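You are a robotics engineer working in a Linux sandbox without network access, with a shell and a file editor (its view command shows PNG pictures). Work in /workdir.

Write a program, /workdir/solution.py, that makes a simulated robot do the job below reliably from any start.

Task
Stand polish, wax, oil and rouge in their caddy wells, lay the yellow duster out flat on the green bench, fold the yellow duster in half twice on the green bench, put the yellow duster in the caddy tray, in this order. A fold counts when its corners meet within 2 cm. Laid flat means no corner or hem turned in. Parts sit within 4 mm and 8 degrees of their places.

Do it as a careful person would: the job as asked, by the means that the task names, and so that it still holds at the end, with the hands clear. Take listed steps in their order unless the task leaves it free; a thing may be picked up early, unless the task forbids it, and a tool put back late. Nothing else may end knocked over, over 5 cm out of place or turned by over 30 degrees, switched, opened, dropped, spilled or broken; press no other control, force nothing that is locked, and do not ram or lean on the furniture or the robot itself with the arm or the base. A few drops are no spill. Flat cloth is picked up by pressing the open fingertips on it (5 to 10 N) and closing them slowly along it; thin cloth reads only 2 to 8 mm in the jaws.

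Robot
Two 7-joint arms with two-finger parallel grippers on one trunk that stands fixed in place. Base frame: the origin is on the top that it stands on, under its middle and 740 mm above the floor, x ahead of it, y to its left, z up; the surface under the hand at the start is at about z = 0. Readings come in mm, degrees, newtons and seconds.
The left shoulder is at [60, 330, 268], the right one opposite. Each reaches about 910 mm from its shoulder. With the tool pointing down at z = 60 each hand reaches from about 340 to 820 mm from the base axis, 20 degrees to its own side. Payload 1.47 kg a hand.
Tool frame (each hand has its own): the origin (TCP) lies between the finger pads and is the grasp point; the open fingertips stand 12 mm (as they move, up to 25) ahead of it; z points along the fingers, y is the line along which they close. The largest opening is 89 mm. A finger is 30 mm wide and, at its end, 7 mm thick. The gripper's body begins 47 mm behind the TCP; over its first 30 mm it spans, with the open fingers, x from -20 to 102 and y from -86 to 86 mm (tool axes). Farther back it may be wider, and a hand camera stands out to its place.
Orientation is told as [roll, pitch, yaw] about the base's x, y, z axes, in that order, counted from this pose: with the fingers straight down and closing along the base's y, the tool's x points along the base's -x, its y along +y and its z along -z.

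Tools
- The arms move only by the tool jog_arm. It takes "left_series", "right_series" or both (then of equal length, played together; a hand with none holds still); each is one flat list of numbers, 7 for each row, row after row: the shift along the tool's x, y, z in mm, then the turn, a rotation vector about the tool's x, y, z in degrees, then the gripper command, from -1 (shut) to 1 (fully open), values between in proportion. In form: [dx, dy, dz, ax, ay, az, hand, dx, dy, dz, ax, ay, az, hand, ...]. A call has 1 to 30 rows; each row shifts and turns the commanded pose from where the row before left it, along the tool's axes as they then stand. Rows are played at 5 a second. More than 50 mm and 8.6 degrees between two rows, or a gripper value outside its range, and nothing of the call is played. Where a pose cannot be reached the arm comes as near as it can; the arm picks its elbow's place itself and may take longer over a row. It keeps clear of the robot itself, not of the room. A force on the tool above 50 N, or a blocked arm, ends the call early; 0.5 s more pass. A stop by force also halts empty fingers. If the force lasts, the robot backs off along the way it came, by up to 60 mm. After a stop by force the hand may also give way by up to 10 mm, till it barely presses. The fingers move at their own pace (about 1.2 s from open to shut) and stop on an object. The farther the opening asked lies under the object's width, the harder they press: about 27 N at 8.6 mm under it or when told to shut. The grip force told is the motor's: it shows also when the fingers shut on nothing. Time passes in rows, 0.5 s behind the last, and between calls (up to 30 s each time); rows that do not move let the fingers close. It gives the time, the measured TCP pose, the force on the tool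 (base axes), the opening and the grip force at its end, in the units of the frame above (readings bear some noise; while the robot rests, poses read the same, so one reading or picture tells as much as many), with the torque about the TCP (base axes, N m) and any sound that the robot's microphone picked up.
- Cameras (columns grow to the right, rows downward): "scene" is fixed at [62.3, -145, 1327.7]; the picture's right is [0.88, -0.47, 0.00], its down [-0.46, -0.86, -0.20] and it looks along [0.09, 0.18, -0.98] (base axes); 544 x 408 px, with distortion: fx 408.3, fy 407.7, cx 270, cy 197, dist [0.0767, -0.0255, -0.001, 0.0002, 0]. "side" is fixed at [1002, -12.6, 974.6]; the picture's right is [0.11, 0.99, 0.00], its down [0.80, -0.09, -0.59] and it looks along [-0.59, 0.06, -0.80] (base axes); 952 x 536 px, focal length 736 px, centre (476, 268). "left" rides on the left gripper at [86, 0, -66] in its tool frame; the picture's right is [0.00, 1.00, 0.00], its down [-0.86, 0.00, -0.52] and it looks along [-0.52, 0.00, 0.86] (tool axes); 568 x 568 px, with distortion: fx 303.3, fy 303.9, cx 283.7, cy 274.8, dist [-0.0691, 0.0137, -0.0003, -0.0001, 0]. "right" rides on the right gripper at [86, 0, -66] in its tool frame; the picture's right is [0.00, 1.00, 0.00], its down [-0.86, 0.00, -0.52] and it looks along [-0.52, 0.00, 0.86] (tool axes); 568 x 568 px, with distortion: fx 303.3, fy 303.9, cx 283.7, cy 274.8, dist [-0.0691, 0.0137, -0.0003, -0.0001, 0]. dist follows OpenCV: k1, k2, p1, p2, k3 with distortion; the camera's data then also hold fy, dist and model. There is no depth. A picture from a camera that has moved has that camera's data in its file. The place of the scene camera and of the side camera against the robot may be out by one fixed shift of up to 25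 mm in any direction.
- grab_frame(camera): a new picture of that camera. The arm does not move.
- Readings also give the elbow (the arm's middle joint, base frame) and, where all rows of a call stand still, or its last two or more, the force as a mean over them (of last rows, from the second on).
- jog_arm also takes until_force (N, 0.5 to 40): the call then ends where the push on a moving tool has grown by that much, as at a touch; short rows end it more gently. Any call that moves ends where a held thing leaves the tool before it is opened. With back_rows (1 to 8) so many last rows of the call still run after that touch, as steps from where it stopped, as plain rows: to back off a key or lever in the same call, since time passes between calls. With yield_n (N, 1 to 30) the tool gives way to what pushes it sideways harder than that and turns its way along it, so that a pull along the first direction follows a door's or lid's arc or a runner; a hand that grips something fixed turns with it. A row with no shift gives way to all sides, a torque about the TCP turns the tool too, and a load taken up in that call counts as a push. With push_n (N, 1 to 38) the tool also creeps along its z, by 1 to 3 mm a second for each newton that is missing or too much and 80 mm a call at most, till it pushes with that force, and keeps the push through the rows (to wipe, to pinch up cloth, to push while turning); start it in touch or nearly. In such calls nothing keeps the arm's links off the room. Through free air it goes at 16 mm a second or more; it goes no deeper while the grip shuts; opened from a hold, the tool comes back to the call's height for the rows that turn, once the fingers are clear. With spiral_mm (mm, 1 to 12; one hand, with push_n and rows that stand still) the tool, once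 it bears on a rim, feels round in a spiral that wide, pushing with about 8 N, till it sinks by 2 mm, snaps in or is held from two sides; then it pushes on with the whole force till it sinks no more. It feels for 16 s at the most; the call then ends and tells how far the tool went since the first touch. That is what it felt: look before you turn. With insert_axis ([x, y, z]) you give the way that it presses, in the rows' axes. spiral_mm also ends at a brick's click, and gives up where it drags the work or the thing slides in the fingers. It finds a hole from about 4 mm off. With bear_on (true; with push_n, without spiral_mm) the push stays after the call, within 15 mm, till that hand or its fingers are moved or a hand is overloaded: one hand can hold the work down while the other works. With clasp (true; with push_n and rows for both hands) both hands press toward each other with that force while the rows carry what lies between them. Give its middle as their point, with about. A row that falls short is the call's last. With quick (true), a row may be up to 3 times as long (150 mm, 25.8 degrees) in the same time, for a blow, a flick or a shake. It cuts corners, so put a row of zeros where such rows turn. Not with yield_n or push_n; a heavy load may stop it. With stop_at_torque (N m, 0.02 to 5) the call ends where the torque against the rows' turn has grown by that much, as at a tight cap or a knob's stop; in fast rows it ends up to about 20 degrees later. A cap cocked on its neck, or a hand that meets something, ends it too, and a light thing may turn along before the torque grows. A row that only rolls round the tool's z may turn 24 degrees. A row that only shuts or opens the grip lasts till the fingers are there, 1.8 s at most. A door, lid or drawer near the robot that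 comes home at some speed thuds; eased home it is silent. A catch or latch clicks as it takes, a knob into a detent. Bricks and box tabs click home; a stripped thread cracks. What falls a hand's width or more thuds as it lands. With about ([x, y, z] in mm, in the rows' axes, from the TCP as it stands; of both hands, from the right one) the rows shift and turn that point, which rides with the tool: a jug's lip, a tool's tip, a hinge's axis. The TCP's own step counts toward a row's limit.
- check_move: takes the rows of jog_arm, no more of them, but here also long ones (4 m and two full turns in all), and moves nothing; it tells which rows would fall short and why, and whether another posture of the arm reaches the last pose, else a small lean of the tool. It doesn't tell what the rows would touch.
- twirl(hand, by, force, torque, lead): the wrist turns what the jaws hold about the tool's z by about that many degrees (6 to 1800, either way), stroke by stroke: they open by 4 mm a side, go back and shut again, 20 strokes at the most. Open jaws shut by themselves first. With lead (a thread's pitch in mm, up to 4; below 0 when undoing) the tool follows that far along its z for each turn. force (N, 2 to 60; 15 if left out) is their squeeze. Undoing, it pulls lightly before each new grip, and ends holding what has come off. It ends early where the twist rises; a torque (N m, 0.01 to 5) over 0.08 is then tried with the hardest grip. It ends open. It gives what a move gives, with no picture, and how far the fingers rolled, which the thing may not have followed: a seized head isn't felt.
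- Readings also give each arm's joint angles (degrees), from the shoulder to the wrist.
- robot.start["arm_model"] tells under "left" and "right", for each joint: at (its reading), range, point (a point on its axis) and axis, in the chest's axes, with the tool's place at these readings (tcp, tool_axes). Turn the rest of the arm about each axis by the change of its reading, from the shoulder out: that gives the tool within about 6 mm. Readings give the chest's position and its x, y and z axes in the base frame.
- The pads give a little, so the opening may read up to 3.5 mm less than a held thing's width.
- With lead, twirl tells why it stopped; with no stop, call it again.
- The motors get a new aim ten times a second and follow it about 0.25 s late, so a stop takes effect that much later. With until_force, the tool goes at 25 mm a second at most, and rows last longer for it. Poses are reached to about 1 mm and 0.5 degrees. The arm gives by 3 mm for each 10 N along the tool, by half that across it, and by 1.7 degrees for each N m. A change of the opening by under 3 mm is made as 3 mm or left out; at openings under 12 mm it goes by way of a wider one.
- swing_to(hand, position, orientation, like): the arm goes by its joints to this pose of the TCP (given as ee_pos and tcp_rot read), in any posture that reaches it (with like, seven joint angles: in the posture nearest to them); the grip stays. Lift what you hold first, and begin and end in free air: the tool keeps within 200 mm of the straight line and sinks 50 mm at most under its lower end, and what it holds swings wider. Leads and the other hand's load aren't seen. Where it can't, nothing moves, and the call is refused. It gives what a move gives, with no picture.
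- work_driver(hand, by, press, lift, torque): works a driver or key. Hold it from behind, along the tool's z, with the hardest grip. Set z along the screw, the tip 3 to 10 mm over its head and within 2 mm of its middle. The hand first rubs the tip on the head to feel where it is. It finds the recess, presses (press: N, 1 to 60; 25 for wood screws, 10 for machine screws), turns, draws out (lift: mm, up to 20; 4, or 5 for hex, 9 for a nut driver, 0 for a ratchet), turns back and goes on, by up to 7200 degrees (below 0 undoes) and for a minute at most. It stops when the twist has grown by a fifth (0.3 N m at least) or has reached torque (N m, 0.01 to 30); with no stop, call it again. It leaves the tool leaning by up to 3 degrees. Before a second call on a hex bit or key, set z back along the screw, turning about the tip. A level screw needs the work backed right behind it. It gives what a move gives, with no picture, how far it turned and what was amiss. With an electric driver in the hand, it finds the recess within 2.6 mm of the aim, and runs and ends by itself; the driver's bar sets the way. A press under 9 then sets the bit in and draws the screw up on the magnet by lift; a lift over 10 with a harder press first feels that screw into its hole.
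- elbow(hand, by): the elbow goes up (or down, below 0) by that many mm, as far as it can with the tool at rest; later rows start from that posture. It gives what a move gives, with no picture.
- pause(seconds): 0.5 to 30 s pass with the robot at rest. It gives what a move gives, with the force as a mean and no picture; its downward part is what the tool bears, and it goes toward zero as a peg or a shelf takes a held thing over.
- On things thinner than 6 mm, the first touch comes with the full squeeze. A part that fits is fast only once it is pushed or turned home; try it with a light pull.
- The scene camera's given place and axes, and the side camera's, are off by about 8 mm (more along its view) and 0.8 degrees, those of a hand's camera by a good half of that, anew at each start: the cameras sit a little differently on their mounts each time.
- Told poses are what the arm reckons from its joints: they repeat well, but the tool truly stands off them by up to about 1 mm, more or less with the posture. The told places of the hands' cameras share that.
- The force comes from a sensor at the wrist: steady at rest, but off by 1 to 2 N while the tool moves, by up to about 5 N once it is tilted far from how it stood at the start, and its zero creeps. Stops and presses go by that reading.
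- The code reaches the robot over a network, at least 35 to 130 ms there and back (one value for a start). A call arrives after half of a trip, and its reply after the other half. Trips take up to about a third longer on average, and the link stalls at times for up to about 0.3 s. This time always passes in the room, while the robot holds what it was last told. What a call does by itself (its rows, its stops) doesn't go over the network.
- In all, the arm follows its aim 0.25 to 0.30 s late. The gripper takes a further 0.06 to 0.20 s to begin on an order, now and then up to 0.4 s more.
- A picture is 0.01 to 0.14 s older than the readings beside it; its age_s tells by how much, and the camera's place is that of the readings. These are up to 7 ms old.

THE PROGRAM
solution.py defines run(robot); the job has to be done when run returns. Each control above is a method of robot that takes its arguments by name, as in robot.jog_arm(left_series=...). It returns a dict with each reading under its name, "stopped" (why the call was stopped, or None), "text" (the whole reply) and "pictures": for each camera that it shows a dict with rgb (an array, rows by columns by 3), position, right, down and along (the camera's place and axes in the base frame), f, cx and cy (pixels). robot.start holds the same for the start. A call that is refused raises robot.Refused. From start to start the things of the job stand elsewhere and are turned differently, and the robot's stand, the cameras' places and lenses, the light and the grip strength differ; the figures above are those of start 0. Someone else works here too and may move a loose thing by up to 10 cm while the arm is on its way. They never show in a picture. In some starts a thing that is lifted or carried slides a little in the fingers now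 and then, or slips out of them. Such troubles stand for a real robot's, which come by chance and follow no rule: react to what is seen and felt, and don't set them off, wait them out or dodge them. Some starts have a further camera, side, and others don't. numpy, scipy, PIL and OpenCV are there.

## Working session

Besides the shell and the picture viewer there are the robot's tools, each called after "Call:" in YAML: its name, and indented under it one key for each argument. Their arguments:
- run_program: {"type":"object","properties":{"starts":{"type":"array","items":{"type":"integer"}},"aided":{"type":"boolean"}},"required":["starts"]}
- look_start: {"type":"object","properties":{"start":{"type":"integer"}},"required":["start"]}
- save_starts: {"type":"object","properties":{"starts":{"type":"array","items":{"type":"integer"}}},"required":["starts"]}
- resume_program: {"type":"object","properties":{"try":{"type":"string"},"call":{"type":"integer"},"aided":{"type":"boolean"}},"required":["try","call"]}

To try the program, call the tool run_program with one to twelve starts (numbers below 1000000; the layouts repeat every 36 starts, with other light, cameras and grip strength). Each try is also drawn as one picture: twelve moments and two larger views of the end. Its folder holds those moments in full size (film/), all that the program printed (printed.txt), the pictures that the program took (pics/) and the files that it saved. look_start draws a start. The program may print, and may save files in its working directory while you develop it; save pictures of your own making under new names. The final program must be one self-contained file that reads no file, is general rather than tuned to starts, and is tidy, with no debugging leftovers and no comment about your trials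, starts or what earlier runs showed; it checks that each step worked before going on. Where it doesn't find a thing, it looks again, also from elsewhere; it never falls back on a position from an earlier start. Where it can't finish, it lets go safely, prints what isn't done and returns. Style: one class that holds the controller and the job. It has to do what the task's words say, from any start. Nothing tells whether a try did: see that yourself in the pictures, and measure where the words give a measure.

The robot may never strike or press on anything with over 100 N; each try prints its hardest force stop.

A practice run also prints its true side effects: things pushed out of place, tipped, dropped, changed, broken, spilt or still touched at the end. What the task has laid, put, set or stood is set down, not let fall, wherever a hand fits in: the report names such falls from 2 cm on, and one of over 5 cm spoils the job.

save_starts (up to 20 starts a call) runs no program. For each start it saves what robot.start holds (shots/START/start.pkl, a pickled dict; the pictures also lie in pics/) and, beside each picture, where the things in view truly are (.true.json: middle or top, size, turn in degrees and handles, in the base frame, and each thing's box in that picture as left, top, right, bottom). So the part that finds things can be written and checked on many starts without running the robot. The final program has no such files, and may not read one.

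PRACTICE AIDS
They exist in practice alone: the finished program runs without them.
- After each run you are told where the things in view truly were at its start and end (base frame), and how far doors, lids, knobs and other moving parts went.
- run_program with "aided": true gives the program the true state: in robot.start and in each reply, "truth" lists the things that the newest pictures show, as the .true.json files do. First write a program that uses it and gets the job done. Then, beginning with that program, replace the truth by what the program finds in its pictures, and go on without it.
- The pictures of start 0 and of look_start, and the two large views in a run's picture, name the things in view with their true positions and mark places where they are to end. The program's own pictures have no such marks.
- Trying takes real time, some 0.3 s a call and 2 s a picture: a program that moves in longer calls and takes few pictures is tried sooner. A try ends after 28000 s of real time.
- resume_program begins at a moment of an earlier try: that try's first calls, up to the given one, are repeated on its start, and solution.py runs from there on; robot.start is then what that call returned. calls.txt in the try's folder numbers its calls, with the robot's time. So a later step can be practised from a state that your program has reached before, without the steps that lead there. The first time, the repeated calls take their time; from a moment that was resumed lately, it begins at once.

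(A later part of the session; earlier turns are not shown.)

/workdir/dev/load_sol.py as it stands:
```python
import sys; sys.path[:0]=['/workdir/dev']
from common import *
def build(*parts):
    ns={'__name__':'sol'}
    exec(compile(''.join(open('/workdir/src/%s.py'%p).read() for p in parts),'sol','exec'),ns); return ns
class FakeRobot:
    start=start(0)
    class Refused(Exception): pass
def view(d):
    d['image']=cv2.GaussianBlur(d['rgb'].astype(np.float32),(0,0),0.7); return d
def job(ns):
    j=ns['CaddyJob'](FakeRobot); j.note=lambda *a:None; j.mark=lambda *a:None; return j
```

```bash
cd /workdir && cmp solution.py exp/solution_final.py && echo restored; wc -l solution.py; for s in 120 122 125 126 127 128 129 130; do echo == $s; cat runs/070_start$s/log.txt | tail -25; done
```

```text
restored
1544 solution.py
== 120
LOOK 203.6 134 ([[385, 35, 1], [482, 7, 1], [331, -12, 53], [269, 8, 1]], 0.21)
LOOK 237.3 133 ([[486, -173, 3], [435, -107, 32], [412, 18, 1], [397, -182, 1]], 0.31)
LOOK 276.6 132 ([[464, -187, 1], [523, -72, 8], [407, -29, 8], [545, -185, 7]], 0.27)
LOOK 325.2 131 ([[508, -247, 1], [358, -49, 7], [520, 76, 27], [396, -47, 1]], 0.36)
LOOK 357.3 130 ([[524, -218, 12], [525, 73, 10], [276, 84, 1], [297, -242, 4]], 0.77)
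LOOK 392.5 129 ([[307, -226, 1], [292, 78, 3], [525, 82, 13], [529, -243, 8]], 0.77)
LOOK 432.9 128 ([[621, -242, -83], [611, 76, -73], [345, 74, 1], [360, -260, 4]], 0.77)
LOOK 447.1 128 ([[589, -255, 8], [591, 74, 1], [256, 86, 1], [255, -248, 4]], 0.99)
LOOK 516.7 127 ([[630, 85, -2], [298, 83, 3], [290, 83, 1], [623, 84, -10]], 0.5)
LOOK 556.4 126 ([[527, 83, 8], [544, -220, 2], [359, -127, 1], [551, 75, 5]], 0.42)
LOOK 593.7 125 ([[400, -119, 1], [539, -155, 19], [515, 29, 2], [266, 26, 8]], 0.54)
LOOK 631.7 124 ([[479, -155, 29], [360, -209, 6], [351, -54, 1], [514, 11, 4]], 0.46)
LOOK 668.8 123 ([[462, -193, 1], [617, -146, -85], [620, 45, -79], [398, 38, 1]], 0.51)
LOOK 701.5 122 ([[524, -213, 16], [370, -198, 3], [338, -23, 1], [482, 44, 1]], 0.45)
== 122
LOOK 245.1 134 ([[345, -22, 1], [430, -95, 1], [306, -44, 44], [211, 33, 6]], 0.23)
LOOK 276.4 133 ([[395, -130, 2], [369, -26, 18], [377, -214, 3], [470, -264, 6]], 0.32)
LOOK 310.7 132 ([[350, -114, 32], [553, -42, 15], [553, -260, 1], [389, -272, 1]], 0.47)
LOOK 348.9 131 ([[533, 1, 11], [335, -147, 1], [524, -277, 1], [418, -50, 2]], 0.38)
LOOK 387.7 130 ([[297, 23, 3], [522, 23, 10], [513, -258, 40], [373, -237, 1]], 0.6)
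LOOK 429.9 129 ([[196, 64, 21], [224, 62, 1], [205, 40, 1], [137, 32, 8]], 0.15)
LOOK 463.7 128 ([[379, -107, 1], [461, -28, 1], [373, -84, 57], [465, -177, 1]], 0.26)
LOOK 502.2 127 ([[427, -159, 1], [510, -55, 7], [468, -145, 31], [546, -247, 1]], 0.35)
LOOK 535.9 126 ([[413, -282, 1], [326, -105, 20], [544, -39, 33], [449, -156, 17]], 0.48)
LOOK 568.6 125 ([[527, -239, 34], [507, -7, 36], [366, 13, 13], [304, -224, 11]], 0.56)
LOOK 608.6 124 ([[358, -210, 5], [413, 39, 21], [629, -5, -78], [601, -248, -80]], 0.63)
LOOK 622.9 124 ([[264, -275, 14], [272, -1, 15], [559, 67, 1], [592, -256, 2]], 0.93)
LOOK 661.7 123 ([[382, -326, 1], [592, -279, -86], [610, 28, -82], [350, 3, 3]], 0.76)
LOOK 675.3 123 ([[266, -306, 1], [592, -299, 1], [591, 32, 5], [255, 25, 3]], 1.0)
== 125
LOOK 221.6 134 ([[358, 11, 1], [430, -70, 1], [290, -11, 53], [244, 32, 7]], 0.21)
LOOK 257.7 133 ([[412, -199, 1], [501, -84, 7], [385, 14, 1], [377, -142, 1]], 0.36)
LOOK 295.4 132 ([[442, -191, 1], [458, 32, 1], [420, 8, 24], [468, -184, 11]], 0.29)
LOOK 332.5 131 ([[238, -193, 1], [367, -44, 1], [508, 38, 37], [502, -220, 15]], 0.6)
LOOK 371.6 130 ([[527, -228, 1], [296, -219, 25], [274, 87, 1], [552, 30, 13]], 0.71)
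LOOK 405.7 129 ([[328, -265, 1], [512, -221, 15], [544, 81, 1], [321, 35, 1]], 0.71)
LOOK 444.5 128 ([[521, -228, 11], [289, -212, 13], [276, 106, 4], [539, 90, 18]], 0.84)
LOOK 479.9 127 ([[368, -255, 1], [598, -244, -96], [616, 79, -97], [399, 47, 1]], 0.72)
LOOK 494.9 127 ([[258, -248, 1], [592, -242, 1], [589, 89, 1], [289, 52, 1]], 1.0)
LOOK 539.5 126 ([[365, -254, 6], [372, 74, 14], [603, 75, -99], [622, -234, -87]], 0.73)
LOOK 552.9 126 ([[256, -246, 7], [262, 81, 13], [592, 83, 5], [579, -232, 21]], 1.0)
LOOK 593.5 125 ([[590, -241, -99], [594, 80, -93], [367, 86, 1], [371, -235, 10]], 0.73)
LOOK 609.2 125 ([[594, -247, 1], [590, 84, 1], [255, 84, 3], [263, -240, 10]], 1.0)
== 126
LOOK 220.9 134 ([[350, 6, 1], [432, -67, 6], [307, -22, 59], [234, 52, 6]], 0.22)
LOOK 253.0 133 ([[351, -160, 1], [398, -93, 13], [376, 39, 1], [348, -128, 1]], 0.25)
LOOK 288.4 132 ([[464, -241, 1], [497, -53, 1], [549, 63, 20], [478, -169, 16]], 0.24)
LOOK 322.3 131 ([[534, -275, 3], [502, -37, 1], [559, 161, 27], [349, -38, 1]], 0.56)
LOOK 356.1 130 ([[529, -232, 3], [359, -223, 2], [343, 91, 1], [518, 85, 15]], 0.63)
LOOK 398.1 129 ([[406, -255, 1], [528, -238, 4], [537, 78, 6], [402, 58, 1]], 0.7)
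LOOK 412.5 129 ([[287, -252, 2], [411, -235, 4], [424, 84, 5], [284, 63, 1]], 0.68)
LOOK 448.8 128 ([[539, -248, 3], [402, -235, 1], [398, 80, 1], [536, 70, 5]], 0.71)
LOOK 462.9 128 ([[421, -252, 3], [288, -232, 1], [286, 79, 1], [426, 67, 6]], 0.7)
LOOK 503.4 127 ([[408, -251, 2], [542, -234, 5], [533, 80, 9], [368, 54, 1]], 0.7)
LOOK 519.1 127 ([[289, -251, 2], [426, -237, 5], [424, 79, 8], [253, 52, 1]], 0.7)
LOOK 549.3 126 ([[309, -250, 1], [401, -242, 5], [409, 74, 8], [247, 45, 1]], 0.63)
LOOK 565.7 125 ([[310, -248, 6], [400, -242, 5], [409, 74, 8], [247, 43, 1]], 0.63)
LOOK 596.7 124 ([[545, -247, 6], [465, -249, 2], [399, 58, 1], [553, 53, 2]], 0.56)
LOOK 625.2 123 ([[541, -243, 6], [463, -247, 2], [382, 60, 1], [547, 56, 2]], 0.56)
LOOK 663.0 122 ([[378, -250, 1], [528, -210, 2], [551, 89, 1], [434, 46, 1]], 0.55)
LOOK 701.9 121 ([[548, -228, 2], [360, -167, 6], [435, 110, 1], [583, 70, 2]], 0.62)
LOOK 716.5 121 ([[444, -240, 2], [254, -193, 7], [293, 93, 1], [452, 61, 3]], 0.62)
LOOK 755.3 120 ([[397, -277, 1], [563, -221, 8], [583, 86, 2], [394, 55, 1]], 0.72)
== 127
LOOK 324.0 134 ([[426, 30, 1], [492, -71, 5], [276, -29, 37], [233, -4, 1]], 0.24)
LOOK 356.2 133 ([[407, -98, 6], [408, -123, 1], [336, 93, 9], [341, -46, 1]], 0.28)
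LOOK 397.5 132 ([[458, -202, 1], [453, -220, 6], [516, 61, 19], [406, -16, 1]], 0.33)
LOOK 435.6 131 ([[442, -118, 12], [516, -242, 21], [497, -64, 1], [549, 86, 5]], 0.33)
LOOK 451.7 131 ([[323, -92, 18], [373, -217, 10], [369, -54, 1], [411, 91, 7]], 0.32)
LOOK 487.6 130 ([[328, -49, 1], [508, -302, 1], [397, -136, 1], [543, 87, 1]], 0.52)
LOOK 519.7 129 ([[517, 85, 2], [507, -237, 11], [377, -204, 1], [304, 71, 1]], 0.63)
LOOK 560.2 128 ([[343, 59, 2], [311, -231, 24], [536, -227, 2], [516, 70, 6]], 0.67)
LOOK 598.1 127 ([[549, 55, 10], [607, -213, -71], [387, -219, 1], [362, 76, 1]], 0.74)
LOOK 611.8 127 ([[445, 56, 2], [577, -228, 1], [260, -242, 15], [247, 70, 1]], 0.83)
LOOK 646.7 126 ([[416, 115, 1], [345, -201, 4], [609, -246, -65], [614, 75, -109]], 0.71)
LOOK 662.5 126 ([[275, 93, 1], [253, -229, 4], [586, -226, 1], [574, 104, 1]], 0.94)
LOOK 692.7 125 ([[275, 115, 1], [254, -210, 3], [585, -209, 1], [575, 112, 1]], 0.92)
LOOK 706.6 125 ([[261, 82, 1], [254, -244, 7], [588, -223, 1], [559, 107, 3]], 0.94)
LOOK 748.4 124 ([[619, -247, -95], [365, -249, 1], [368, 81, 13], [601, 77, -99]], 0.72)
LOOK 762.3 124 ([[587, -252, 6], [254, -247, 1], [256, 84, 11], [591, 80, 1]], 0.99)
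== 128
LOOK 313.3 134 ([[412, 32, 1], [472, -62, 1], [356, 36, 45], [333, 64, 6]], 0.23)
LOOK 349.1 133 ([[411, -208, 1], [365, -136, 41], [382, -24, 1], [375, -139, 1]], 0.26)
LOOK 384.4 132 ([[528, -228, 6], [394, -143, 1], [514, 16, 1], [441, -69, 7]], 0.36)
LOOK 420.1 131 ([[334, -191, 1], [521, -165, 3], [584, 70, 11], [389, 65, 1]], 0.54)
LOOK 458.4 130 ([[513, -210, 3], [293, -205, 1], [257, -10, 15], [512, 57, 1]], 0.69)
LOOK 493.7 129 ([[288, -277, 1], [531, -234, 3], [549, -4, 19], [261, 49, 7]], 0.82)
LOOK 532.2 128 ([[612, -244, -96], [375, -238, 1], [366, 89, 1], [593, 83, -97]], 0.73)
LOOK 546.4 128 ([[587, -252, 1], [254, -243, 1], [257, 86, 1], [593, 80, 1]], 1.0)
LOOK 720.9 127 ([[496, 276, 17], [496, 277, 15], [490, 266, 24], [492, 268, 23]], 0.26)
LOOK 753.8 126 ([[461, 110, 6], [432, -56, 1], [379, -212, 1], [316, 52, 1]], 0.32)
LOOK 791.3 125 ([[310, 17, 2], [361, -196, 6], [511, -243, 23], [528, 60, 22]], 0.5)
LOOK 828.3 124 ([[540, 58, 2], [517, -184, 14], [398, -205, 12], [362, 82, 2]], 0.53)
== 129
LOOK 204.1 134 ([[367, 0, 1], [452, -85, 3], [303, -29, 43], [262, 15, 1]], 0.22)
LOOK 242.0 133 ([[396, -243, 1], [451, -90, 8], [361, -20, 19], [380, -120, 1]], 0.29)
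LOOK 281.8 132 ([[570, -269, 9], [507, -54, 1], [441, 83, 25], [333, -101, 1]], 0.46)
LOOK 321.5 131 ([[263, -256, 1], [256, 77, 1], [575, 35, 13], [522, -218, 3]], 0.78)
LOOK 357.0 130 ([[525, -244, 4], [522, 87, 9], [265, 83, 1], [277, -241, 1]], 0.83)
LOOK 390.8 129 ([[366, -254, 1], [364, 78, 1], [611, 82, -99], [614, -245, -98]], 0.72)
LOOK 404.6 129 ([[254, -250, 1], [253, 80, 2], [590, 85, 1], [589, -247, 5]], 0.99)
LOOK 432.4 128 ([[276, -253, 1], [275, 82, 1], [566, 91, 1], [575, -244, 4]], 0.9)
LOOK 463.5 127 ([[297, -253, 1], [286, 76, 1], [566, 91, 1], [575, -244, 4]], 0.85)
LOOK 480.7 126 ([[247, -242, 1], [248, 78, 4], [571, 86, 1], [558, -247, 4]], 0.95)
LOOK 515.0 125 ([[607, -244, -99], [603, 87, -99], [366, 93, 1], [365, -239, 1]], 0.72)
LOOK 531.6 125 ([[591, -252, 1], [592, 82, 1], [255, 84, 1], [255, -248, 1]], 1.0)
LOOK 562.5 124 ([[576, -249, 1], [566, 88, 1], [280, 91, 1], [274, -245, 1]], 0.9)
LOOK 602.4 123 ([[366, -252, 2], [365, 82, 4], [610, 83, -100], [611, -247, -99]], 0.72)
LOOK 616.9 123 ([[255, -251, 2], [255, 84, 5], [592, 86, 1], [591, -245, 4]], 1.0)
LOOK 779.6 122 ([[507, 270, 15], [500, 274, 23], [503, 271, 18], [504, 273, 17]], 0.25)
LOOK 812.5 121 ([[416, -98, 4], [399, -231, 16], [394, -234, 2], [397, -234, 1]], 0.27)
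== 130
LOOK 212.5 134 ([[338, -30, 1], [414, -111, 10], [273, -46, 33], [214, 10, 1]], 0.22)
LOOK 251.6 133 ([[370, -173, 1], [365, -341, 4], [466, -223, 10], [379, 41, 1]], 0.43)
LOOK 289.0 132 ([[379, -174, 1], [517, -304, 17], [352, -107, 2], [530, 115, 10]], 0.44)
LOOK 330.8 131 ([[415, -148, 13], [495, -245, 1], [516, 69, 3], [347, -13, 1]], 0.46)
LOOK 355.7 130 ([[406, -138, 11], [484, -235, 4], [528, 67, 4], [349, -29, 1]], 0.44)
LOOK 393.8 129 ([[498, -259, 1], [495, -252, 4], [528, 53, 45], [366, 15, 2]], 0.44)
LOOK 431.1 128 ([[505, -249, 16], [529, -233, 28], [518, -9, 1], [483, 53, 1]], 0.32)
LOOK 464.3 127 ([[571, -305, 12], [432, -283, 1], [499, -35, 4], [541, -60, 2]], 0.29)
LOOK 492.5 126 ([[356, -416, 1], [332, -270, 1], [510, -255, 1], [495, -305, 16]], 0.24)
LOOK 523.8 125 ([[363, -201, 1], [391, -263, 10], [406, -2, 20], [342, -163, 35]], 0.29)
LOOK 561.5 124 ([[511, -235, 1], [545, -257, 5], [513, -26, 4], [361, -161, 1]], 0.33)
LOOK 598.2 123 ([[286, -253, 13], [354, -32, 13], [540, -6, 4], [515, -256, 3]], 0.57)
LOOK 636.5 122 ([[517, -267, 4], [506, 7, 2], [316, 32, 1], [278, -263, 1]], 0.71)
LOOK 664.3 121 ([[507, -273, 3], [506, 6, 2], [283, 41, 1], [303, -267, 1]], 0.7)
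LOOK 696.1 120 ([[380, -292, 1], [354, -14, 5], [501, 54, 13], [464, -256, 2]], 0.64)
LOOK 710.6 120 ([[292, -310, 1], [272, -32, 5], [433, 37, 9], [378, -276, 2]], 0.65)
LOOK 743.5 119 ([[561, -285, 6], [594, -8, 4], [384, 60, 10], [360, -268, 1]], 0.75)
```

```bash
cd /workdir && grep -n "corners do not meet\|not within the tray\|rumpled\|have slid" solution.py && sed -n '/def check_in_tray/,/^    def [a-z_]*(self/p' solution.py | head -80; ls dev; ls runs/070_start122/pics | tail -8
```

```text
1364:        self.judge(apart, "the duster's corners do not meet")
1365:        self.judge(max(-2 - 8 * folds - excess.min(), wavy - 14, 3 * (ridge - 2 - 3 * folds)), "the folded duster is rumpled")
1399:            self.judge(3 * (rough - 5.6), "the duster's layers have slid on each other")
1501:            raise RuntimeError("the duster is not within the tray")
a.py
bal.py
cadmove.py
chk.py
chk2.py
chk3.py
closeups.py
common.py
dry.py
dry2.py
dry3.py
dry4.py
dry5.py
dry6.py
dry7.py
e55.py
e56.py
ed.py
f1b.py
f1data.py
f2b.py
f2data.py
f2tab.py
h2b.py
h2b2.py
hem.py
ik.py
ik2.py
ik3.py
load_sol.py
looks.py
m005.pkl
mkres.py
mounts.pkl
mv.py
over.py
pics.py
pk.py
posture.py
recs.py
replay.py
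rough.py
rough2.py
seq.py
shape.py
t_cal.py
t_cal2.py
t_col.py
t_corner.py
t_elbow.py
t_feat.py
t_hover.py
t_items.py
t_lid.py
t_miss.py
t_over.py
t_paint.py
t_prof.py
t_see.py
t_surv.py
t_tip.py
t_yel.py
tipped.py
vis.py
zoom.py
366_left.json
366_left.png
368_left.json
368_left.png
371_left.json
371_left.png
392_left.json
392_left.png
```

```bash
cd /workdir && sed -n 1290,1544p solution.py
```

```text
                        break
                    tried = [place + shift for place in tried]
                    view, ring = self.look_at_duster()
                if self.lies_flat(view, ring):
                    return ring
                covers.append(self.cover(ring))
                stuck = len(covers) > 5 and max(covers[-5:]) < min(max(covers[:-5]) + 0.04, 0.75)
                width = self.rng.choice([BITE, BITE + 8])
                hems.append(None if stuck else self.by_hem(ring, width, hems))
                if hems[-1]:
                    continue
                tips = self.tips(view, ring)
                pair = None if stuck or ring[:, 1].mean() > self.board_edge else self.best_pair(ring, tips, tried, width)
                if pair:
                    tried += pair[0].values()
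                    tried = 2 * self.lay_outward(self.hang_taut(*pair, width), pair[1])
                else:
                    tried, covers = [], []
                    self.draw_out(ring, tips)
            except HITCH as hitch:
                self.report(hitch)
                self.persist(self.let_go)
        raise RuntimeError("the duster would not lie flat")

    # ---------------------------------------------------------------- folding it

    @staticmethod
    def midline(corners, direction):
        """Ends of the outline's middle line that runs most nearly along direction: (left, right)."""
        middles = (corners + np.roll(corners, -1, 0)) / 2
        k = np.argmax((middles - np.roll(middles, 2, 0)) @ direction)
        return middles[k], middles[k - 2]

    def lay_folded(self, gap, twist):
        """Let the hanging halves down beyond the bench's edge, draw them in and let go; returns where they lie.

        The edge strokes the layers together, where landing end on would turn their hems under.
        """
        y, hang = self.spot[1], DUSTER / 2 + 13
        out, end = self.brink + 26, self.brink - hang - 7
        self.check_hold(twist)
        self.overboard = True
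        self.carry([([out, y, hang + 22], 90, gap, 16), ([out, y, hang + 22], 90, gap, 16, None, 4)], twist)
        self.check_hold(twist)
        self.carry([([out, y, 80], 90, gap, 18), ([out - 60, y, 55], 90, gap, 18), ([end, y, 38], 90, gap, 20)], twist)
        self.check_hold(twist)
        self.overboard = False
        self.carry([([end - 10, y, 40], 90, gap, 20, 40, 4), ([end - 10, y, 40], 90, gap, 20, None, 2),
                    ([end - 10, y, 75], 90, gap, 20), ([end - 10, y, 130], 90, gap, 20)], twist)
        return np.array([end + 0.4 * hang, y])

    def ring_at(self, place, height, distance):
        """A picture of the folded duster from above, and its outline."""
        view = self.look_from([place[0] - 20, place[1], height + distance], [*place, height], 180)
        ring = self.outline(view, height)
        if ring is None:
            raise RuntimeError("the duster is not where it was laid")
        return view, ring

    def check_fold(self, place, folds, loose, shades, floor=0.0):
        """Look at the folded duster, whose loose corners lie toward these headings; returns its outline's corners.

        Layers that miss one another make the outline too large or blunt; a ridge or a curled corner casts shade.
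        shades tells, for margins within the outline, how much of it is allowed near those corners.
        """
        height = floor + 4 * folds
        view, ring = self.ring_at(place, height, (440, 330)[folds - 1])
        corners, _, wavy = self.quadrangle(ring)
        excess = np.sort(np.linalg.norm(corners - np.roll(corners, 1, 0), axis=1)) - DUSTER / np.array([2, 2, folds, folds])
        stacks = [corners[np.argmax(corners @ toward(angle))] for angle in loose]
        blunt = max(np.linalg.norm(ring - stack, axis=1).min() for stack in stacks)
        shade = max(self.roughness(view, ring, height, margin, stack) - most for margin, most in shades.items() for stack in stacks)
        ridge = self.roughness(view, ring, height, 2 + 9 * folds)
        apart = max(excess.max() - 13, excess[:2].max() - 11, blunt - 6.5 - 2 * folds, 3 * shade)
        self.judge(apart, "the duster's corners do not meet")
        self.judge(max(-2 - 8 * folds - excess.min(), wavy - 14, 3 * (ridge - 2 - 3 * folds)), "the folded duster is rumpled")
        return corners

    def fold_once(self, corners):
        """Lift the duster by its middle line, so that its halves hang together, and lay it down."""
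        ends = self.midline(corners, toward(90))
        line, twist = unit(ends[0] - ends[1]), {"left": 180, "right": 0}
        self.pinch({hand: (end - SIDE_OF[hand] * 14 * line, heading(line) + twist[hand]) for hand, end in zip(HANDS, ends)}, 52)
        middle, angle, gap = self.bar()
        self.carry([([*middle[:2], 200], angle, gap)], twist)
        place = self.lay_folded(gap, twist)
        return self.check_fold(place, 1, (45, -45), {7: 4.6})

    def turn_strip(self, corners):
        """Turn the strip and slide it until one end reaches over the bench's edge; returns its near corners and its direction."""
        near, far = self.midline(corners, toward(90))
        half = np.linalg.norm(near - far) / 2 - 1
        goal = np.array([self.brink + OVERHANG - half, self.board_edge - 115])
        for _ in range(3):
            line = unit(near - far)
            middle, angle = near - half * line, heading(line) % 360
            if abs(angle - 180) < 2.5 and np.all(np.abs(middle - goal) < [5, 20]):
                return sorted(corners[np.argsort(corners[:, 0])[:2]], key=lambda corner: -corner[1]), -line
            self.press({hand: (middle + (12 + 105 * SIDE_OF[hand]) * line, angle) for hand in HANDS}, 80, 8)
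            turns = np.linspace(angle, 180, 2 + int(abs(180 - angle) // 8))[1:]
            centres = np.linspace(middle, [goal[0] - 25, middle[1]] if len(turns) > 3 else middle, len(turns) + 1)[1:]
            stages = *zip(centres, turns), (goal, 180), (goal, 180)
            self.move({hand: [([*(centre + (12 + 105 * SIDE_OF[hand]) * toward(turn)), self.pos(hand)[2]], tool(turn))
                              for centre, turn in stages] for hand in HANDS}, step=11, push_n=8)
            self.persist(self.lift_off, HANDS)
            self.move({"right": [([480, -300, 200],)], "left": [([*self.pos("left")[:2], 200],)]})
            view, ring = self.ring_at(goal, 4, 440)
            corners = self.quadrangle(ring)[0]
            rough = self.roughness(view, np.minimum(ring, [self.brink - 10, np.inf]), 4, 7)
            self.judge(3 * (rough - 5.6), "the duster's layers have slid on each other")
            near, far = self.midline(corners, toward(180))
        raise RuntimeError("the folded duster would not slide to the bench's edge")

    @staticmethod
    def sideways(hand, roll, tilt=63):
        """The tool pointing toward the other hand's side; roll turns its jaws over toward the robot."""
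        return rot([0, 0, -15 * SIDE_OF[hand]]) @ tool(180 - SIDE_OF[hand] * roll, (0, -SIDE_OF[hand] * tilt))

    def take_corners(self, edges, layers, roll):
        """Take overhanging corners by their faces, the lower finger coming up from beneath; edges are their y."""
        def at(hand, out, inset, height, width, turn):
            """The pose by the lower fingertip."""
            side, axes = SIDE_OF[hand], self.sideways(hand, turn)
            tip = np.array([self.brink + out, edges[hand] - side * inset, height])
            return tip + axes @ [0, side * width / 2, -fingertip(width)], axes, width

        self.move({hand: [at(hand, 30, -30, 110, OPEN, 0), at(hand, 34, -14, 20, OPEN, -20)] for hand in edges})
        for hand in edges:
            self.straighten(hand)
        for out in (20, 25):
            scoop = (34, -14, -56, OPEN, -20), (out, 40, -56, OPEN, -20), (out, 40, -28, 70, -20), (out + 1, 36, 0, 40, 0)
            if not self.move({hand: [(*at(hand, *stage), 1) for stage in scoop] for hand in edges}, step=10, until_force=12):
                break
            self.move({hand: [(self.pos(hand) + [20, 20 * SIDE_OF[hand], -10],), at(hand, 40, -30, -40, OPEN, -20)]
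                       for hand in edges}, step=10, yield_n=10)
        else:
            raise RuntimeError("a hand met something at the bench's edge")
        self.move({hand: [(*at(hand, out + 1 - roll / 9, 36, roll / 4, width, roll), 3) for width in (20, 0, 0)] for hand in edges})
        self.check_hold(edges)
        self.judge(2 * max(np.polyval(LAYERS, layers - 0.7) - self.opening(hand) for hand in edges), "the jaws have missed a layer")

    def fold_again(self, corners):
        """Take the strip's far corners and lay them on its near ones."""
        near, line = self.turn_strip(corners)
        near = dict(zip(HANDS, near))
        self.take_corners({hand: (near[hand] + DUSTER * line)[1] for hand in HANDS}, 2, 18)
        starts = {hand: self.pos(hand) + FINGERTIP * self.ori(hand)[:, 2] for hand in HANDS}

        def at(hand, share):
            """The pose at a share of the arch that the corner describes."""
            span = 2 * (starts[hand][:2] - near[hand]) @ line - DUSTER - SPINE
            axes = self.sideways(hand, np.interp(share, ARCH_SHARES, ARCH_ROLLS), np.interp(share, (0.1, 0.8), (63, 35)))
            height = np.interp(share, ARCH_SHARES, ARCH_HEIGHTS[hand])
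            inward = np.interp(share, (0, 0.5), (1, 4))
            tip = starts[hand] - np.r_[share * span * line + SIDE_OF[hand] * inward * across(line), -height]
            return tip - FINGERTIP * axes[:, 2], axes

        self.move({hand: [at(hand, share) for share in (0.03, 0.07, 0.13, 0.22, 0.33, 0.43, 0.53)] for hand in HANDS}, step=18)
        self.check_hold(HANDS)
        self.move({hand: [at(hand, share) for share in (0.6, 0.7, 0.8, 0.9, 1)] for hand in HANDS}, step=18)
        x, y = np.mean(list(near.values()), 0)
        self.check_hold(HANDS)
        hem = self.near_hem(self.picture(), x - 70, x + 20, y)
        self.grip.update(dict.fromkeys(HANDS, 2.0))
        retreat = (8, 0, 108, 4), (8, 0, 108, 2), (32, 14, 100, 4), (45, 60, 90, 3), (30, 170, 60, 4)
        self.move({hand: [(self.pos(hand) + [-0.8 * out, 0.6 * SIDE_OF[hand] * out, up], self.sideways(hand, roll, 35), 24, rows)
                          for out, up, roll, rows in retreat] for hand in HANDS})
        corners = self.check_fold([hem + DUSTER / 4, y], 2, [135], {17: 3.8})
        self.judge(abs(np.sort(corners[:, 0])[2:].mean() - hem - DUSTER / 2) - 11, "the second fold is not in the middle")
        return corners

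    # ---------------------------------------------------------------- putting it in the tray

    def slide_out(self, corners):
        """Turn the folded duster and slide it until its loose hems reach over the bench's edge; returns y of its four corners."""
        middle = corners.mean(0)
        diagonal = corners[np.argmax(corners @ toward(135))] - middle
        half = np.linalg.norm(diagonal) / np.sqrt(2)
        self.press({"left": (middle, 135 + heading(diagonal))}, 80, 6)
        goal = np.array([self.brink + OVERHANG - half, self.board_edge - 150, self.pos("left")[2]])
        self.go("left", ([middle[0] + 40, *goal[1:]], tool(180), None, 14), (goal, None, None, 10), (None, None, None, 2), push_n=6)
        self.persist(self.lift_off, ["left"])
        return goal[1] + half

    def stow(self, corners):
        """Take the folded duster by its four corners and lay it in the tray, turned over.

        Laying it down draws the upper layers back, which makes up for what the last fold took from the other half.
        """
        self.persist(self.survey)
        self.take_corners({"left": self.slide_out(corners)}, 4, 0)
        way, middle = toward(315 + self.caddy[2]), self.on_caddy(self.caddy, TRAY)[:2]
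        axes = tool(heading(way) - 90, -22 * way) @ rot([0, 28, 0])

        def at(x, y, height):
            """The pose by the fingertips over the tray, with the duster's diagonal hanging from them."""
            tip = self.on_caddy(self.caddy, TRAY + [x, y], CADDY_FLOOR + height)
            return self.off_wall("left", tip - FINGERTIP * axes[:, 2], axes), axes

        point = self.pos("left")
        self.go("left", (point + [-10, -10, 50],), ([*(point[:2] - 80), 260], tool(180) @ rot([0, 28, 0])),
                ([500, point[1], 310], axes), at(-35, 62, 275), at(-47, 85, 250), (None, None, None, 3), step=25)
        self.check_hold(["left"])
        self.go("left", at(-64, 107, 222), at(-61, 102, 199), at(0, 30, 102), at(62, -36, 18), step=15)
        self.check_hold(["left"])
        point = self.pos("left")
        self.grip["left"] = 2.0
        self.go("left", (point + [*(10 * way), 3], None, 28, 4), (None, None, None, 2),
                (point + [*(25 * way), 40],), (point + [*(35 * way), 120],), step=15)
        corners = self.check_fold(middle, 2, [-45], {7: 5.8, 17: 3.8}, CADDY_FLOOR)
        if np.any(np.abs((corners - middle) @ rot([0, 0, self.caddy[2]])[:2, :2]) > TRAY_HALF + 4):
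            raise RuntimeError("the duster is not within the tray")
        return corners

    # ---------------------------------------------------------------- the job

    def see_to_duster(self):
        """Spread, fold and stow the duster, beginning anew whenever a step comes out badly."""
        self.persist(self.measure_bench)
        while True:
            corners = self.quadrangle(self.spread())[0]
            self.untidy = False
            self.report("the duster lies flat")
            try:
                for step, state in ((self.fold_once, "folded once"), (self.fold_again, "folded twice"), (self.stow, "in the tray")):
                    corners = step(corners)
                    self.report(f"the duster is {state}")
                return
            except HITCH as hitch:
                self.report(f"{hitch}; the duster is spread anew")
                self.persist(self.let_go)

    def work(self):
        """Do the job; returns what is left undone."""
        undone = []
        try:
            self.persist(self.fill_wells)
            self.see_to_duster()
            if self.untidy:
                undone.append("the duster is in the tray, but its corners may not meet")
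        except HITCH as hitch:
            undone.append(f"the duster is not folded in the tray: {hitch}")
        try:
            self.persist(self.let_go)
            poses = self.persist(self.find_parts, PARTS)
            undone += [f"the {name} is not in its well" for name in PARTS if not self.in_well(name, poses.get(name))]
            self.move({hand: [self.park(hand)] for hand in HANDS})
        except HITCH as hitch:
            undone.append(f"the parts could not be checked: {hitch}")
        return undone


def run(robot):
    undone = CaddyJob(robot).work()
    print("Not done: " + "; ".join(undone) if undone else "The job is done.")
```

```bash
cd /workdir && cat dev/replay.py; cat dev/chk3.py | head -60; for s in 119 121 122 123 124 125 128 129; do echo $s $(ls runs/070_start$s/pics/*.png | tail -14 | xargs -n1 basename); done; grep -n "def judge" -A14 solution.py; grep -n "def roughness" -A22 solution.py; grep -n "def outline" -A28 solution.py
```

```text
"""Replay the recorded replies of an aided run into the final solution.py (checks for runtime errors)."""
import sys, glob, pickle, re, ast, importlib.util, numpy as np, cv2
from scipy.spatial.transform import Rotation as R
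spec = importlib.util.spec_from_file_location("sol", "/workdir/solution.py"); S = importlib.util.module_from_spec(spec); spec.loader.exec_module(S)
run = "/workdir/runs/" + sys.argv[1]
ev = {}
for f in glob.glob(run + "/p*.pkl"):
    n, cam, tag = re.match(r".*/p(\d+)_([a-z]+)_(.*)\.pkl", f).groups(); ev[int(n)] = ("grab_frame", cam, tag, f)
for l in open(run + "/moves.txt"):
    m = re.match(r"(\d+) (\S+) (\S+) (.*?) (\(\[.*\]\)) (\(\[.*\]\))$", l.strip())
    a, b = re.findall(r"\(\[[^()]*\]\)", l)[-2:]
    ev[int(m[1])] = (m[3], float(m[2]), None if m[4] == "None" else m[4], ast.literal_eval(a), ast.literal_eval(b))
class Done(BaseException): pass
class Robot:
    class Refused(Exception): pass
    def __init__(s):
        s.start = pickle.load(open("/workdir/shots/%d/start.pkl" % (int(sys.argv[1].split("start")[1]) % 36), "rb")); s.now = dict(s.start); s.n = 0; s.skip = 0
    def nxt(s, name, cam=None):
        while True:
            s.n += 1
            if s.n > max(ev): raise Done
            e = ev.get(s.n)
            if e is None: continue
            if e[0] == "grab_frame" and (e[1] == "side" or e[2] in ("under", "clamped", "slid", "hung") or e[2] == "laid" and name != "grab_frame"): continue
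            if e[0] != name:
                print("MISMATCH at", s.n, "program", name, "record", e[:3]); raise Done
            return e
    def grab_frame(s, camera):
        e = s.nxt("grab_frame"); d = pickle.load(open(e[3], "rb")); d["rgb"] = cv2.imdecode(np.frombuffer(d["rgb"], np.uint8), 1)[..., ::-1]
        s.now.update(d["now"]); return dict(s.now, pictures={camera: d})
    def take(s, name):
        e = s.nxt(name); s.now.update(t=e[1], stopped=e[2])
        for h, v in zip(S.HANDS, e[3:]):
            s.now.update({h + "_ee_pos": v[0], h + "_joint angles": v[1], h + "_elbow": v[2], h + "_opening": v[3], h + "_wrist_force": v[4]})
        return dict(s.now)
    def jog_arm(s, **kw):
        for h in S.HANDS:
            if h + "_series" in kw:
                rows = np.reshape(kw[h + "_series"], (-1, 7)); assert len(rows) <= 30 and np.isfinite(rows).all()
                a = R.from_euler("xyz", s.now[h + "_tcp_rot"], degrees=True).as_matrix() @ S.DOWN
                for r in rows: a = a @ S.rot(r[3:6])
                s.now[h + "_tcp_rot"] = R.from_matrix(a @ S.DOWN).as_euler("xyz", degrees=True).tolist()
        return s.take("jog_arm")
    def elbow(s, **kw): return s.take("elbow")
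    def swing_to(s, **kw): return s.take("swing_to")
r = Robot()
seed = int(cv2.imread(glob.glob(run + "/pics/000*left*.png")[0]).sum()); rng = np.random.default_rng(seed); np.random.default_rng = lambda *a: rng
try: S.run(r)
except Done: print("replay ended at", r.n)
import sys; sys.path[:0]=['/workdir/dev']
from load_sol import *
import re
ns=build('a_head','b_motion','c_vision','c2_parts','d_parts','e_cloth'); first=int(sys.argv[1]); R={}
kinds=sys.argv[2].split(',')
for f in sorted(glob.glob('/workdir/runs/0[2-9]?_start*/p*_left_*.pkl')):
    m=re.search(r'\d_left_(fold1|turned|fold2|stowed)\.pkl',f)
    if not m or int(f.split('/')[3][:3])<first or m[1] not in kinds: continue
    d=load(f); folds=1 if m[1] in('fold1','turned') else 2; floor=14*(m[1]=='stowed'); h=floor+4*folds
    if 'yellow duster' not in d['T']: continue
    j=job(ns); j.mount=np.array(d['mount']); d['opening']=88; d=j.develop(d); ring=j.outline(d,h)
    if ring is None: continue
    T=d['T']['yellow duster']; c=np.array(T['own_corners']); D=np.sort(np.linalg.norm(c-c[:,None],axis=2),None)
    err=D[7] if folds==1 else D[-1]
    if err>60: continue
    corners,_,wavy=j.quadrangle(ring)
    excess=np.sort(np.linalg.norm(corners-np.roll(corners,1,0),axis=1))-330/np.array([2,2,folds,folds])
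    stacks=[corners[np.argmin(np.linalg.norm(corners-p[:2],axis=1))] for p in c]
    blunt=max(np.linalg.norm(ring-s,axis=1).min() for s in stacks)
    sh=[round(max(float(j.roughness(d,ring,h,mg,s)) for s in stacks),1) for mg in (7,11,14,17)]
    rd=[round(float(j.roughness(d,ring,h,mg)),1) for mg in (11,16,20)]
    R.setdefault(m[1],[]).append((err,T['top_z']-floor,np.ptp(c[:,2]),f.split('/')[3].replace('_start','s')+f.split('/')[4][:4],np.round(excess).astype(int).tolist(),round(blunt,1),round(wavy,1),sh,rd))
for k in R:
    print(k,len(R[k]))
    for r in sorted(R[k],key=lambda r:r[0]): print('  err %.0f top %.0f dz %.0f'%r[:3],*r[3:])
119 217_scene.png 221_left.png 230_left.png 243_left.png 255_left.png 261_left.png 266_left.png 268_left.png 270_left.png 272_left.png 290_left.png 294_left.png 296_left.png 298_left.png
121 250_scene.png 254_left.png 262_left.png 276_left.png 288_left.png 295_left.png 299_left.png 302_left.png 304_left.png 306_left.png 325_left.png 329_left.png 332_left.png 334_left.png
122 292_scene.png 296_left.png 304_left.png 316_scene.png 320_left.png 328_left.png 341_left.png 354_left.png 360_left.png 364_left.png 366_left.png 368_left.png 371_left.png 392_left.png
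123 208_scene.png 213_left.png 222_left.png 236_left.png 248_left.png 255_left.png 259_left.png 261_left.png 263_left.png 266_left.png 285_left.png 290_left.png 292_left.png 294_left.png
124 232_scene.png 237_left.png 247_left.png 261_left.png 273_left.png 279_left.png 284_left.png 286_left.png 288_left.png 290_left.png 310_left.png 314_left.png 316_left.png 318_left.png
125 258_scene.png 262_left.png 270_left.png 283_scene.png 288_left.png 297_left.png 311_left.png 323_left.png 330_left.png 334_left.png 336_left.png 338_left.png 340_left.png 356_left.png
128 279_left.png 292_left.png 305_left.png 314_left.png 318_left.png 320_left.png 323_left.png 325_left.png 345_left.png 349_left.png 351_left.png 364_left.png 379_left.png 396_left.png
129 301_scene.png 306_left.png 314_left.png 327_left.png 339_left.png 346_left.png 350_left.png 352_left.png 354_left.png 356_left.png 375_left.png 380_left.png 382_left.png 394_left.png
1274:    def judge(self, fault, complaint):
1275-        """Begin anew over a fault above zero, unless the tries are running out."""
1276-        if fault > self.leeway():
1277-            raise RuntimeError(complaint)
1278-        self.untidy |= bool(fault > 0)
1279-
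1280-    def spread(self):
1281-        """Lay the duster out flat; returns its outline."""
1282-        tried, hems, covers = [], [], []
1283-        while self.rounds > 0:
1284-            self.rounds -= 1
1285-            try:
1286-                view, ring = self.look_at_duster()
1287-                for _ in range(2):
1288-                    shift = self.haul_in(ring)
426:    def roughness(self, view, ring, height, margin=4, corner=None):
427-        """The deepest shading within the outline, or near one corner, in per cent: pleats and curls show by it."""
428-        low, high = ring.min(0) - 12, ring.max(0) + 12
429-        xs, ys = map(np.arange, low, high)
430-        light = np.log(self.plan_view(view, xs, ys, height)[..., :2].sum(-1) + 1)
431-        inside = cv2.fillPoly(np.zeros_like(light), [np.rint((ring - low)[:, ::-1]).astype(np.int32)], 1)
432-        inside = cv2.erode(inside, np.ones((2 * margin + 1,) * 2, np.uint8))
433-        fine, coarse = (cv2.GaussianBlur(light * inside, (0, 0), blur) / (cv2.GaussianBlur(inside, (0, 0), blur) + 1e-6)
434-                        for blur in (1.5, 8))
435-        if corner is not None:
436-            inside *= np.hypot(xs[:, None] - corner[0], ys - corner[1]) < 62
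437-        return 100 * np.sort(np.abs(fine - coarse) * inside, None)[-30]
438-
439-    def bench_edges(self, view):
440-        """Where the bare bench ends: x of its far edge and y of the board's edge."""
441-        xs, ys = np.arange(280, 720), np.arange(-250, 260)
442-        colours = self.plan_view(view, xs, ys, 0)
443-        green = np.sign(colours[..., 1] - 1.22 * colours[..., 0]) * (self.yellowness(colours) < 0.3)
444-        return (xs[0] + np.median(np.argmax(np.cumsum(green[:, :300], 0), 0)),
445-                ys[0] + np.median(np.argmax(np.cumsum(green[:240], 1), 1)))
446-
447-    def near_hem(self, view, first, last, y):
448-        """The least x between first and last at which the duster shows near y; last if it is hidden."""
359:    def outline(self, view, height=1.5):
360-        """The duster's outline, anticlockwise in steps of 2 mm, or None."""
361-        xs, ys = np.arange(*MAP_X), np.arange(*MAP_Y)
362-        yellow = self.yellowness(self.plan_view(view, xs, ys, height))
363-        if np.sum(yellow > 0.45) < 2000:
364-            return None
365-        level = np.median(yellow[yellow > 0.45])
366-        core = cv2.morphologyEx((yellow > 0.8 * level).astype(np.uint8), cv2.MORPH_OPEN, np.ones((5, 5), np.uint8))
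367-        near = cv2.dilate(core, np.ones((21, 21), np.uint8)) > 0
368-        ground = np.median(np.r_[yellow[near & (core == 0)], 0])
369-        mask = (near & (yellow > (level + max(ground, 0.07)) / 2)).astype(np.uint8)
370-        mask = cv2.morphologyEx(mask, cv2.MORPH_OPEN, np.ones((3, 3), np.uint8))
371-        mask = cv2.morphologyEx(mask, cv2.MORPH_CLOSE, np.ones((5, 5), np.uint8))
372-        contours = cv2.findContours(mask, cv2.RETR_EXTERNAL, cv2.CHAIN_APPROX_NONE)[0]
373-        if not contours or max(map(cv2.contourArea, contours)) < 2000:
374-            return None
375-        ring = max(contours, key=cv2.contourArea)[:, 0, ::-1] + np.array([xs[0], ys[0]], float)
376-        if cv2.contourArea(ring.astype(np.float32), True) < 0:
377-            ring = ring[::-1]
378-        ring = np.mean([np.roll(ring, shift, 0) for shift in range(-2, 3)], 0)
379-        run = np.r_[0, np.cumsum(np.linalg.norm(np.roll(ring, -1, 0) - ring, axis=1))]
380-        return np.column_stack([np.interp(np.arange(0, run[-1], 2.0), run[:-1], ring[:, k]) for k in (0, 1)])
381-
382-    @staticmethod
383-    def bends(ring, span):
384-        """Inner angle at each point of the outline, between the points so many steps away."""
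385-        ahead, behind = np.roll(ring, -span, 0) - ring, np.roll(ring, span, 0) - ring
386-        return np.degrees(np.arctan2(np.sum(across(ahead) * behind, 1), np.sum(ahead * behind, 1))) % 360
387-
```

```bash
cd /workdir && python3 - <<'E'
import cv2, numpy as np
items=[(119,292),(119,294),(121,329),(122,392),(123,290),(124,314),(125,356),(128,349),(129,380)]
items=[(119,290),(121,325),(123,285),(124,310),(122,392),(125,356),(128,345),(129,375)]
import glob
tiles=[]
for s,n in items:
    im=cv2.imread(f'runs/070_start{s}/pics/{n}_left.png'); im=cv2.resize(im[60:480,74:494],(420,420))
    cv2.putText(im,f'{s}/{n}',(5,22),0,0.7,(0,0,255),2); tiles.append(im)
cv2.imwrite('/tmp/t070.png',np.vstack([np.hstack(tiles[:4]),np.hstack(tiles[4:])]))
E
cat runs/070_start128/calls.txt | sed -n '340,352p'; cat runs/070_start128/pics/345_left.json
```

```text
340 805.4 s jog_arm
341 808.0 s jog_arm
342 809.2 s jog_arm
343 815.2 s jog_arm
344 816.8 s jog_arm
345 819.8 s jog_arm
346 822.9 s jog_arm
347 823.8 s elbow
348 823.9 s grab_frame
349 824.8 s jog_arm
350 828.3 s swing_to
351 832.0 s jog_arm
352 832.8 s elbow
{"position": [466.1, 352.1, 352.5], "right": [-0.0044, -1.0, -0.0003], "down": [-0.9617, 0.0041, 0.2743], "along": [-0.2743, 0.0015, -0.9617], "f": 303.3, "cx": 283.7, "cy": 274.8, "fy": 303.9, "dist": [-0.0691, 0.0137, -0.0003, -0.0001, 0], "model": "radial", "age_s": 0.023}
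```

View /tmp/t070.png

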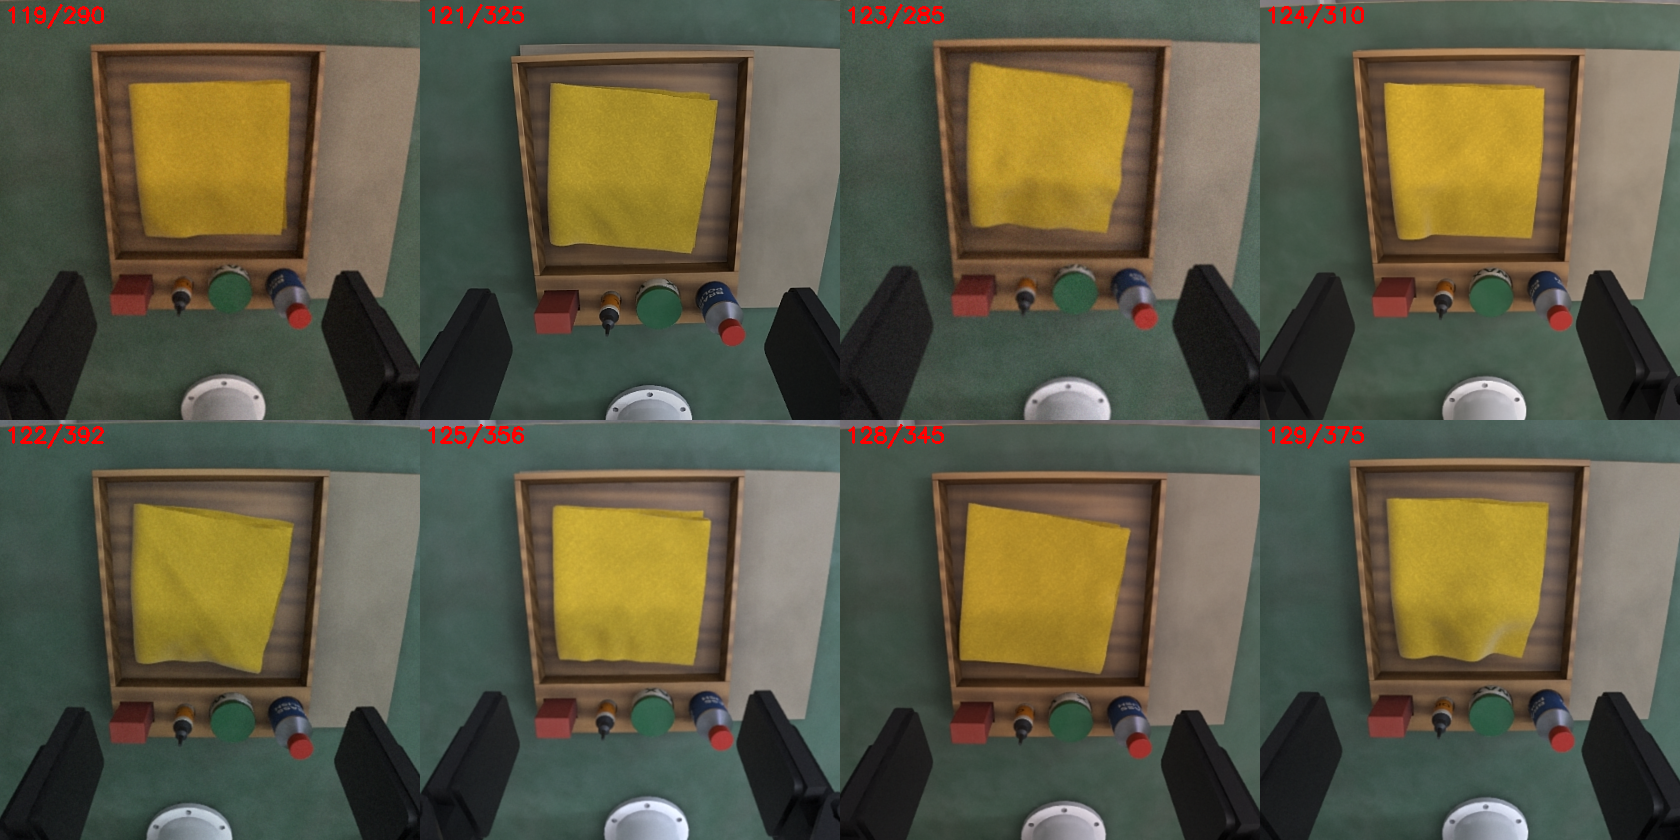

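```bash
cd /workdir && sed -n '/^TRAY/p;/^CADDY_FLOOR/p' solution.py; sed -n '/def picture/,/^    def [a-z_]*(self, [a-z]/p' solution.py | head -40; grep -n "def develop" -A25 solution.py; grep -n "def __init__" -A25 solution.py; grep -n "def leeway" -A5 solution.py
```

```text
TRAY, TRAY_HALF = np.array([29.0, 0.0]), np.array([107.0, 106.0])
    def picture(self, camera="left"):
        view = self.call("grab_frame", camera=camera)["pictures"][camera]
        return self.develop(dict(view, opening=self.opening("left")), camera)

    def develop(self, view, camera="left"):
303:    def develop(self, view, camera="left"):
304-        """The view with its colours evened out by those of the bench, and sorted into paints."""
305-        image = cv2.GaussianBlur(view["rgb"].astype(np.float32), (0, 0), 0.7)
306-        view = dict(view, image=image)
307-        if camera not in self.balance:
308-            colours = self.plan_view(view, np.arange(100, 590, 5), np.arange(-390, 600, 5), 0).reshape(-1, 3)
309-            colours = colours[colours[:, 1] > 20]
310-            redness = colours[:, 0] / colours[:, 1]
311-            bench = np.median(colours[redness < 1.15 * np.percentile(redness, 12)], 0)
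312-            self.balance[camera] = (BENCH_COLOUR / bench).astype(np.float32)
313-        image *= self.balance[camera]
314-        return dict(view, **{f"paint {k}": share for k, share in enumerate(self.paints(image[:FINGER_ROW]))})
315-
316-    def camera(self, view, mount=None):
317-        mount = self.mount if mount is None else mount
318-        axes = np.column_stack([view["right"], view["down"], view["along"]])
319-        return view["position"] + axes @ mount[:3], axes @ rot(mount[3:])
320-
321-    def project(self, view, points, mount=None):
322-        eye, axes = self.camera(view, mount)
323-        local = (points - eye) @ axes
324-        x, y = (np.clip(local[..., k] / np.maximum(local[..., 2], 1), -1.6, 1.6) for k in (0, 1))
325-        k1, k2, p1, p2, k3 = view.get("dist", [0] * 5)
326-        r = x * x + y * y
327-        gain = 1 + r * (k1 + r * (k2 + r * k3))
328-        column = view["f"] * (x * gain + 2 * p1 * x * y + p2 * (r + 2 * x * x)) + view["cx"]
103:    def __init__(self, robot):
104-        self.robot = robot
105-        self.now = dict(robot.start)
106-        self.grip = {hand: OPEN for hand in HANDS}
107-        self.mount = np.zeros(6)        # shift and turn of the left camera from its told place
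108-        self.balance = {}               # each camera's gains that give the bench its known colour
109-        self.meshes = {name: self.mesh(name) for name in PARTS}
110-        self.caddy = None               # x, y and turn
111-        self.poses = {}                 # of the parts, as last seen
112-        self.brink = None               # x of the bench's far edge
113-        self.scene_brink = None         # the same as the scene camera sees it
114-        self.board_edge = None          # y up to which the bench is clear
115-        self.spot = None                # middle of the place for the spread duster
116-        self.rounds = 135               # tries left for spreading it
117-        self.untidy = False             # whether a fault in the folding has been put up with
118-        self.overboard = False          # whether it may hang over the bench's edge
119-        self.rng = np.random.default_rng(0)
120-
121-    # ---------------------------------------------------------------- arms
122-
123-    def call(self, name, **arguments):
124-        try:
125-            reply = getattr(self.robot, name)(**arguments)
126-        except self.robot.Refused as refusal:
127-            raise RuntimeError(f"{name} was refused: {refusal}") from None
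128-        self.now.update(reply)
1270:    def leeway(self):
1271-        """How much more is put up with as the tries run out."""
1272-        return np.interp(self.rounds, (8, 30), (25, 0))
1273-
1274-    def judge(self, fault, complaint):
1275-        """Begin anew over a fault above zero, unless the tries are running out."""
```

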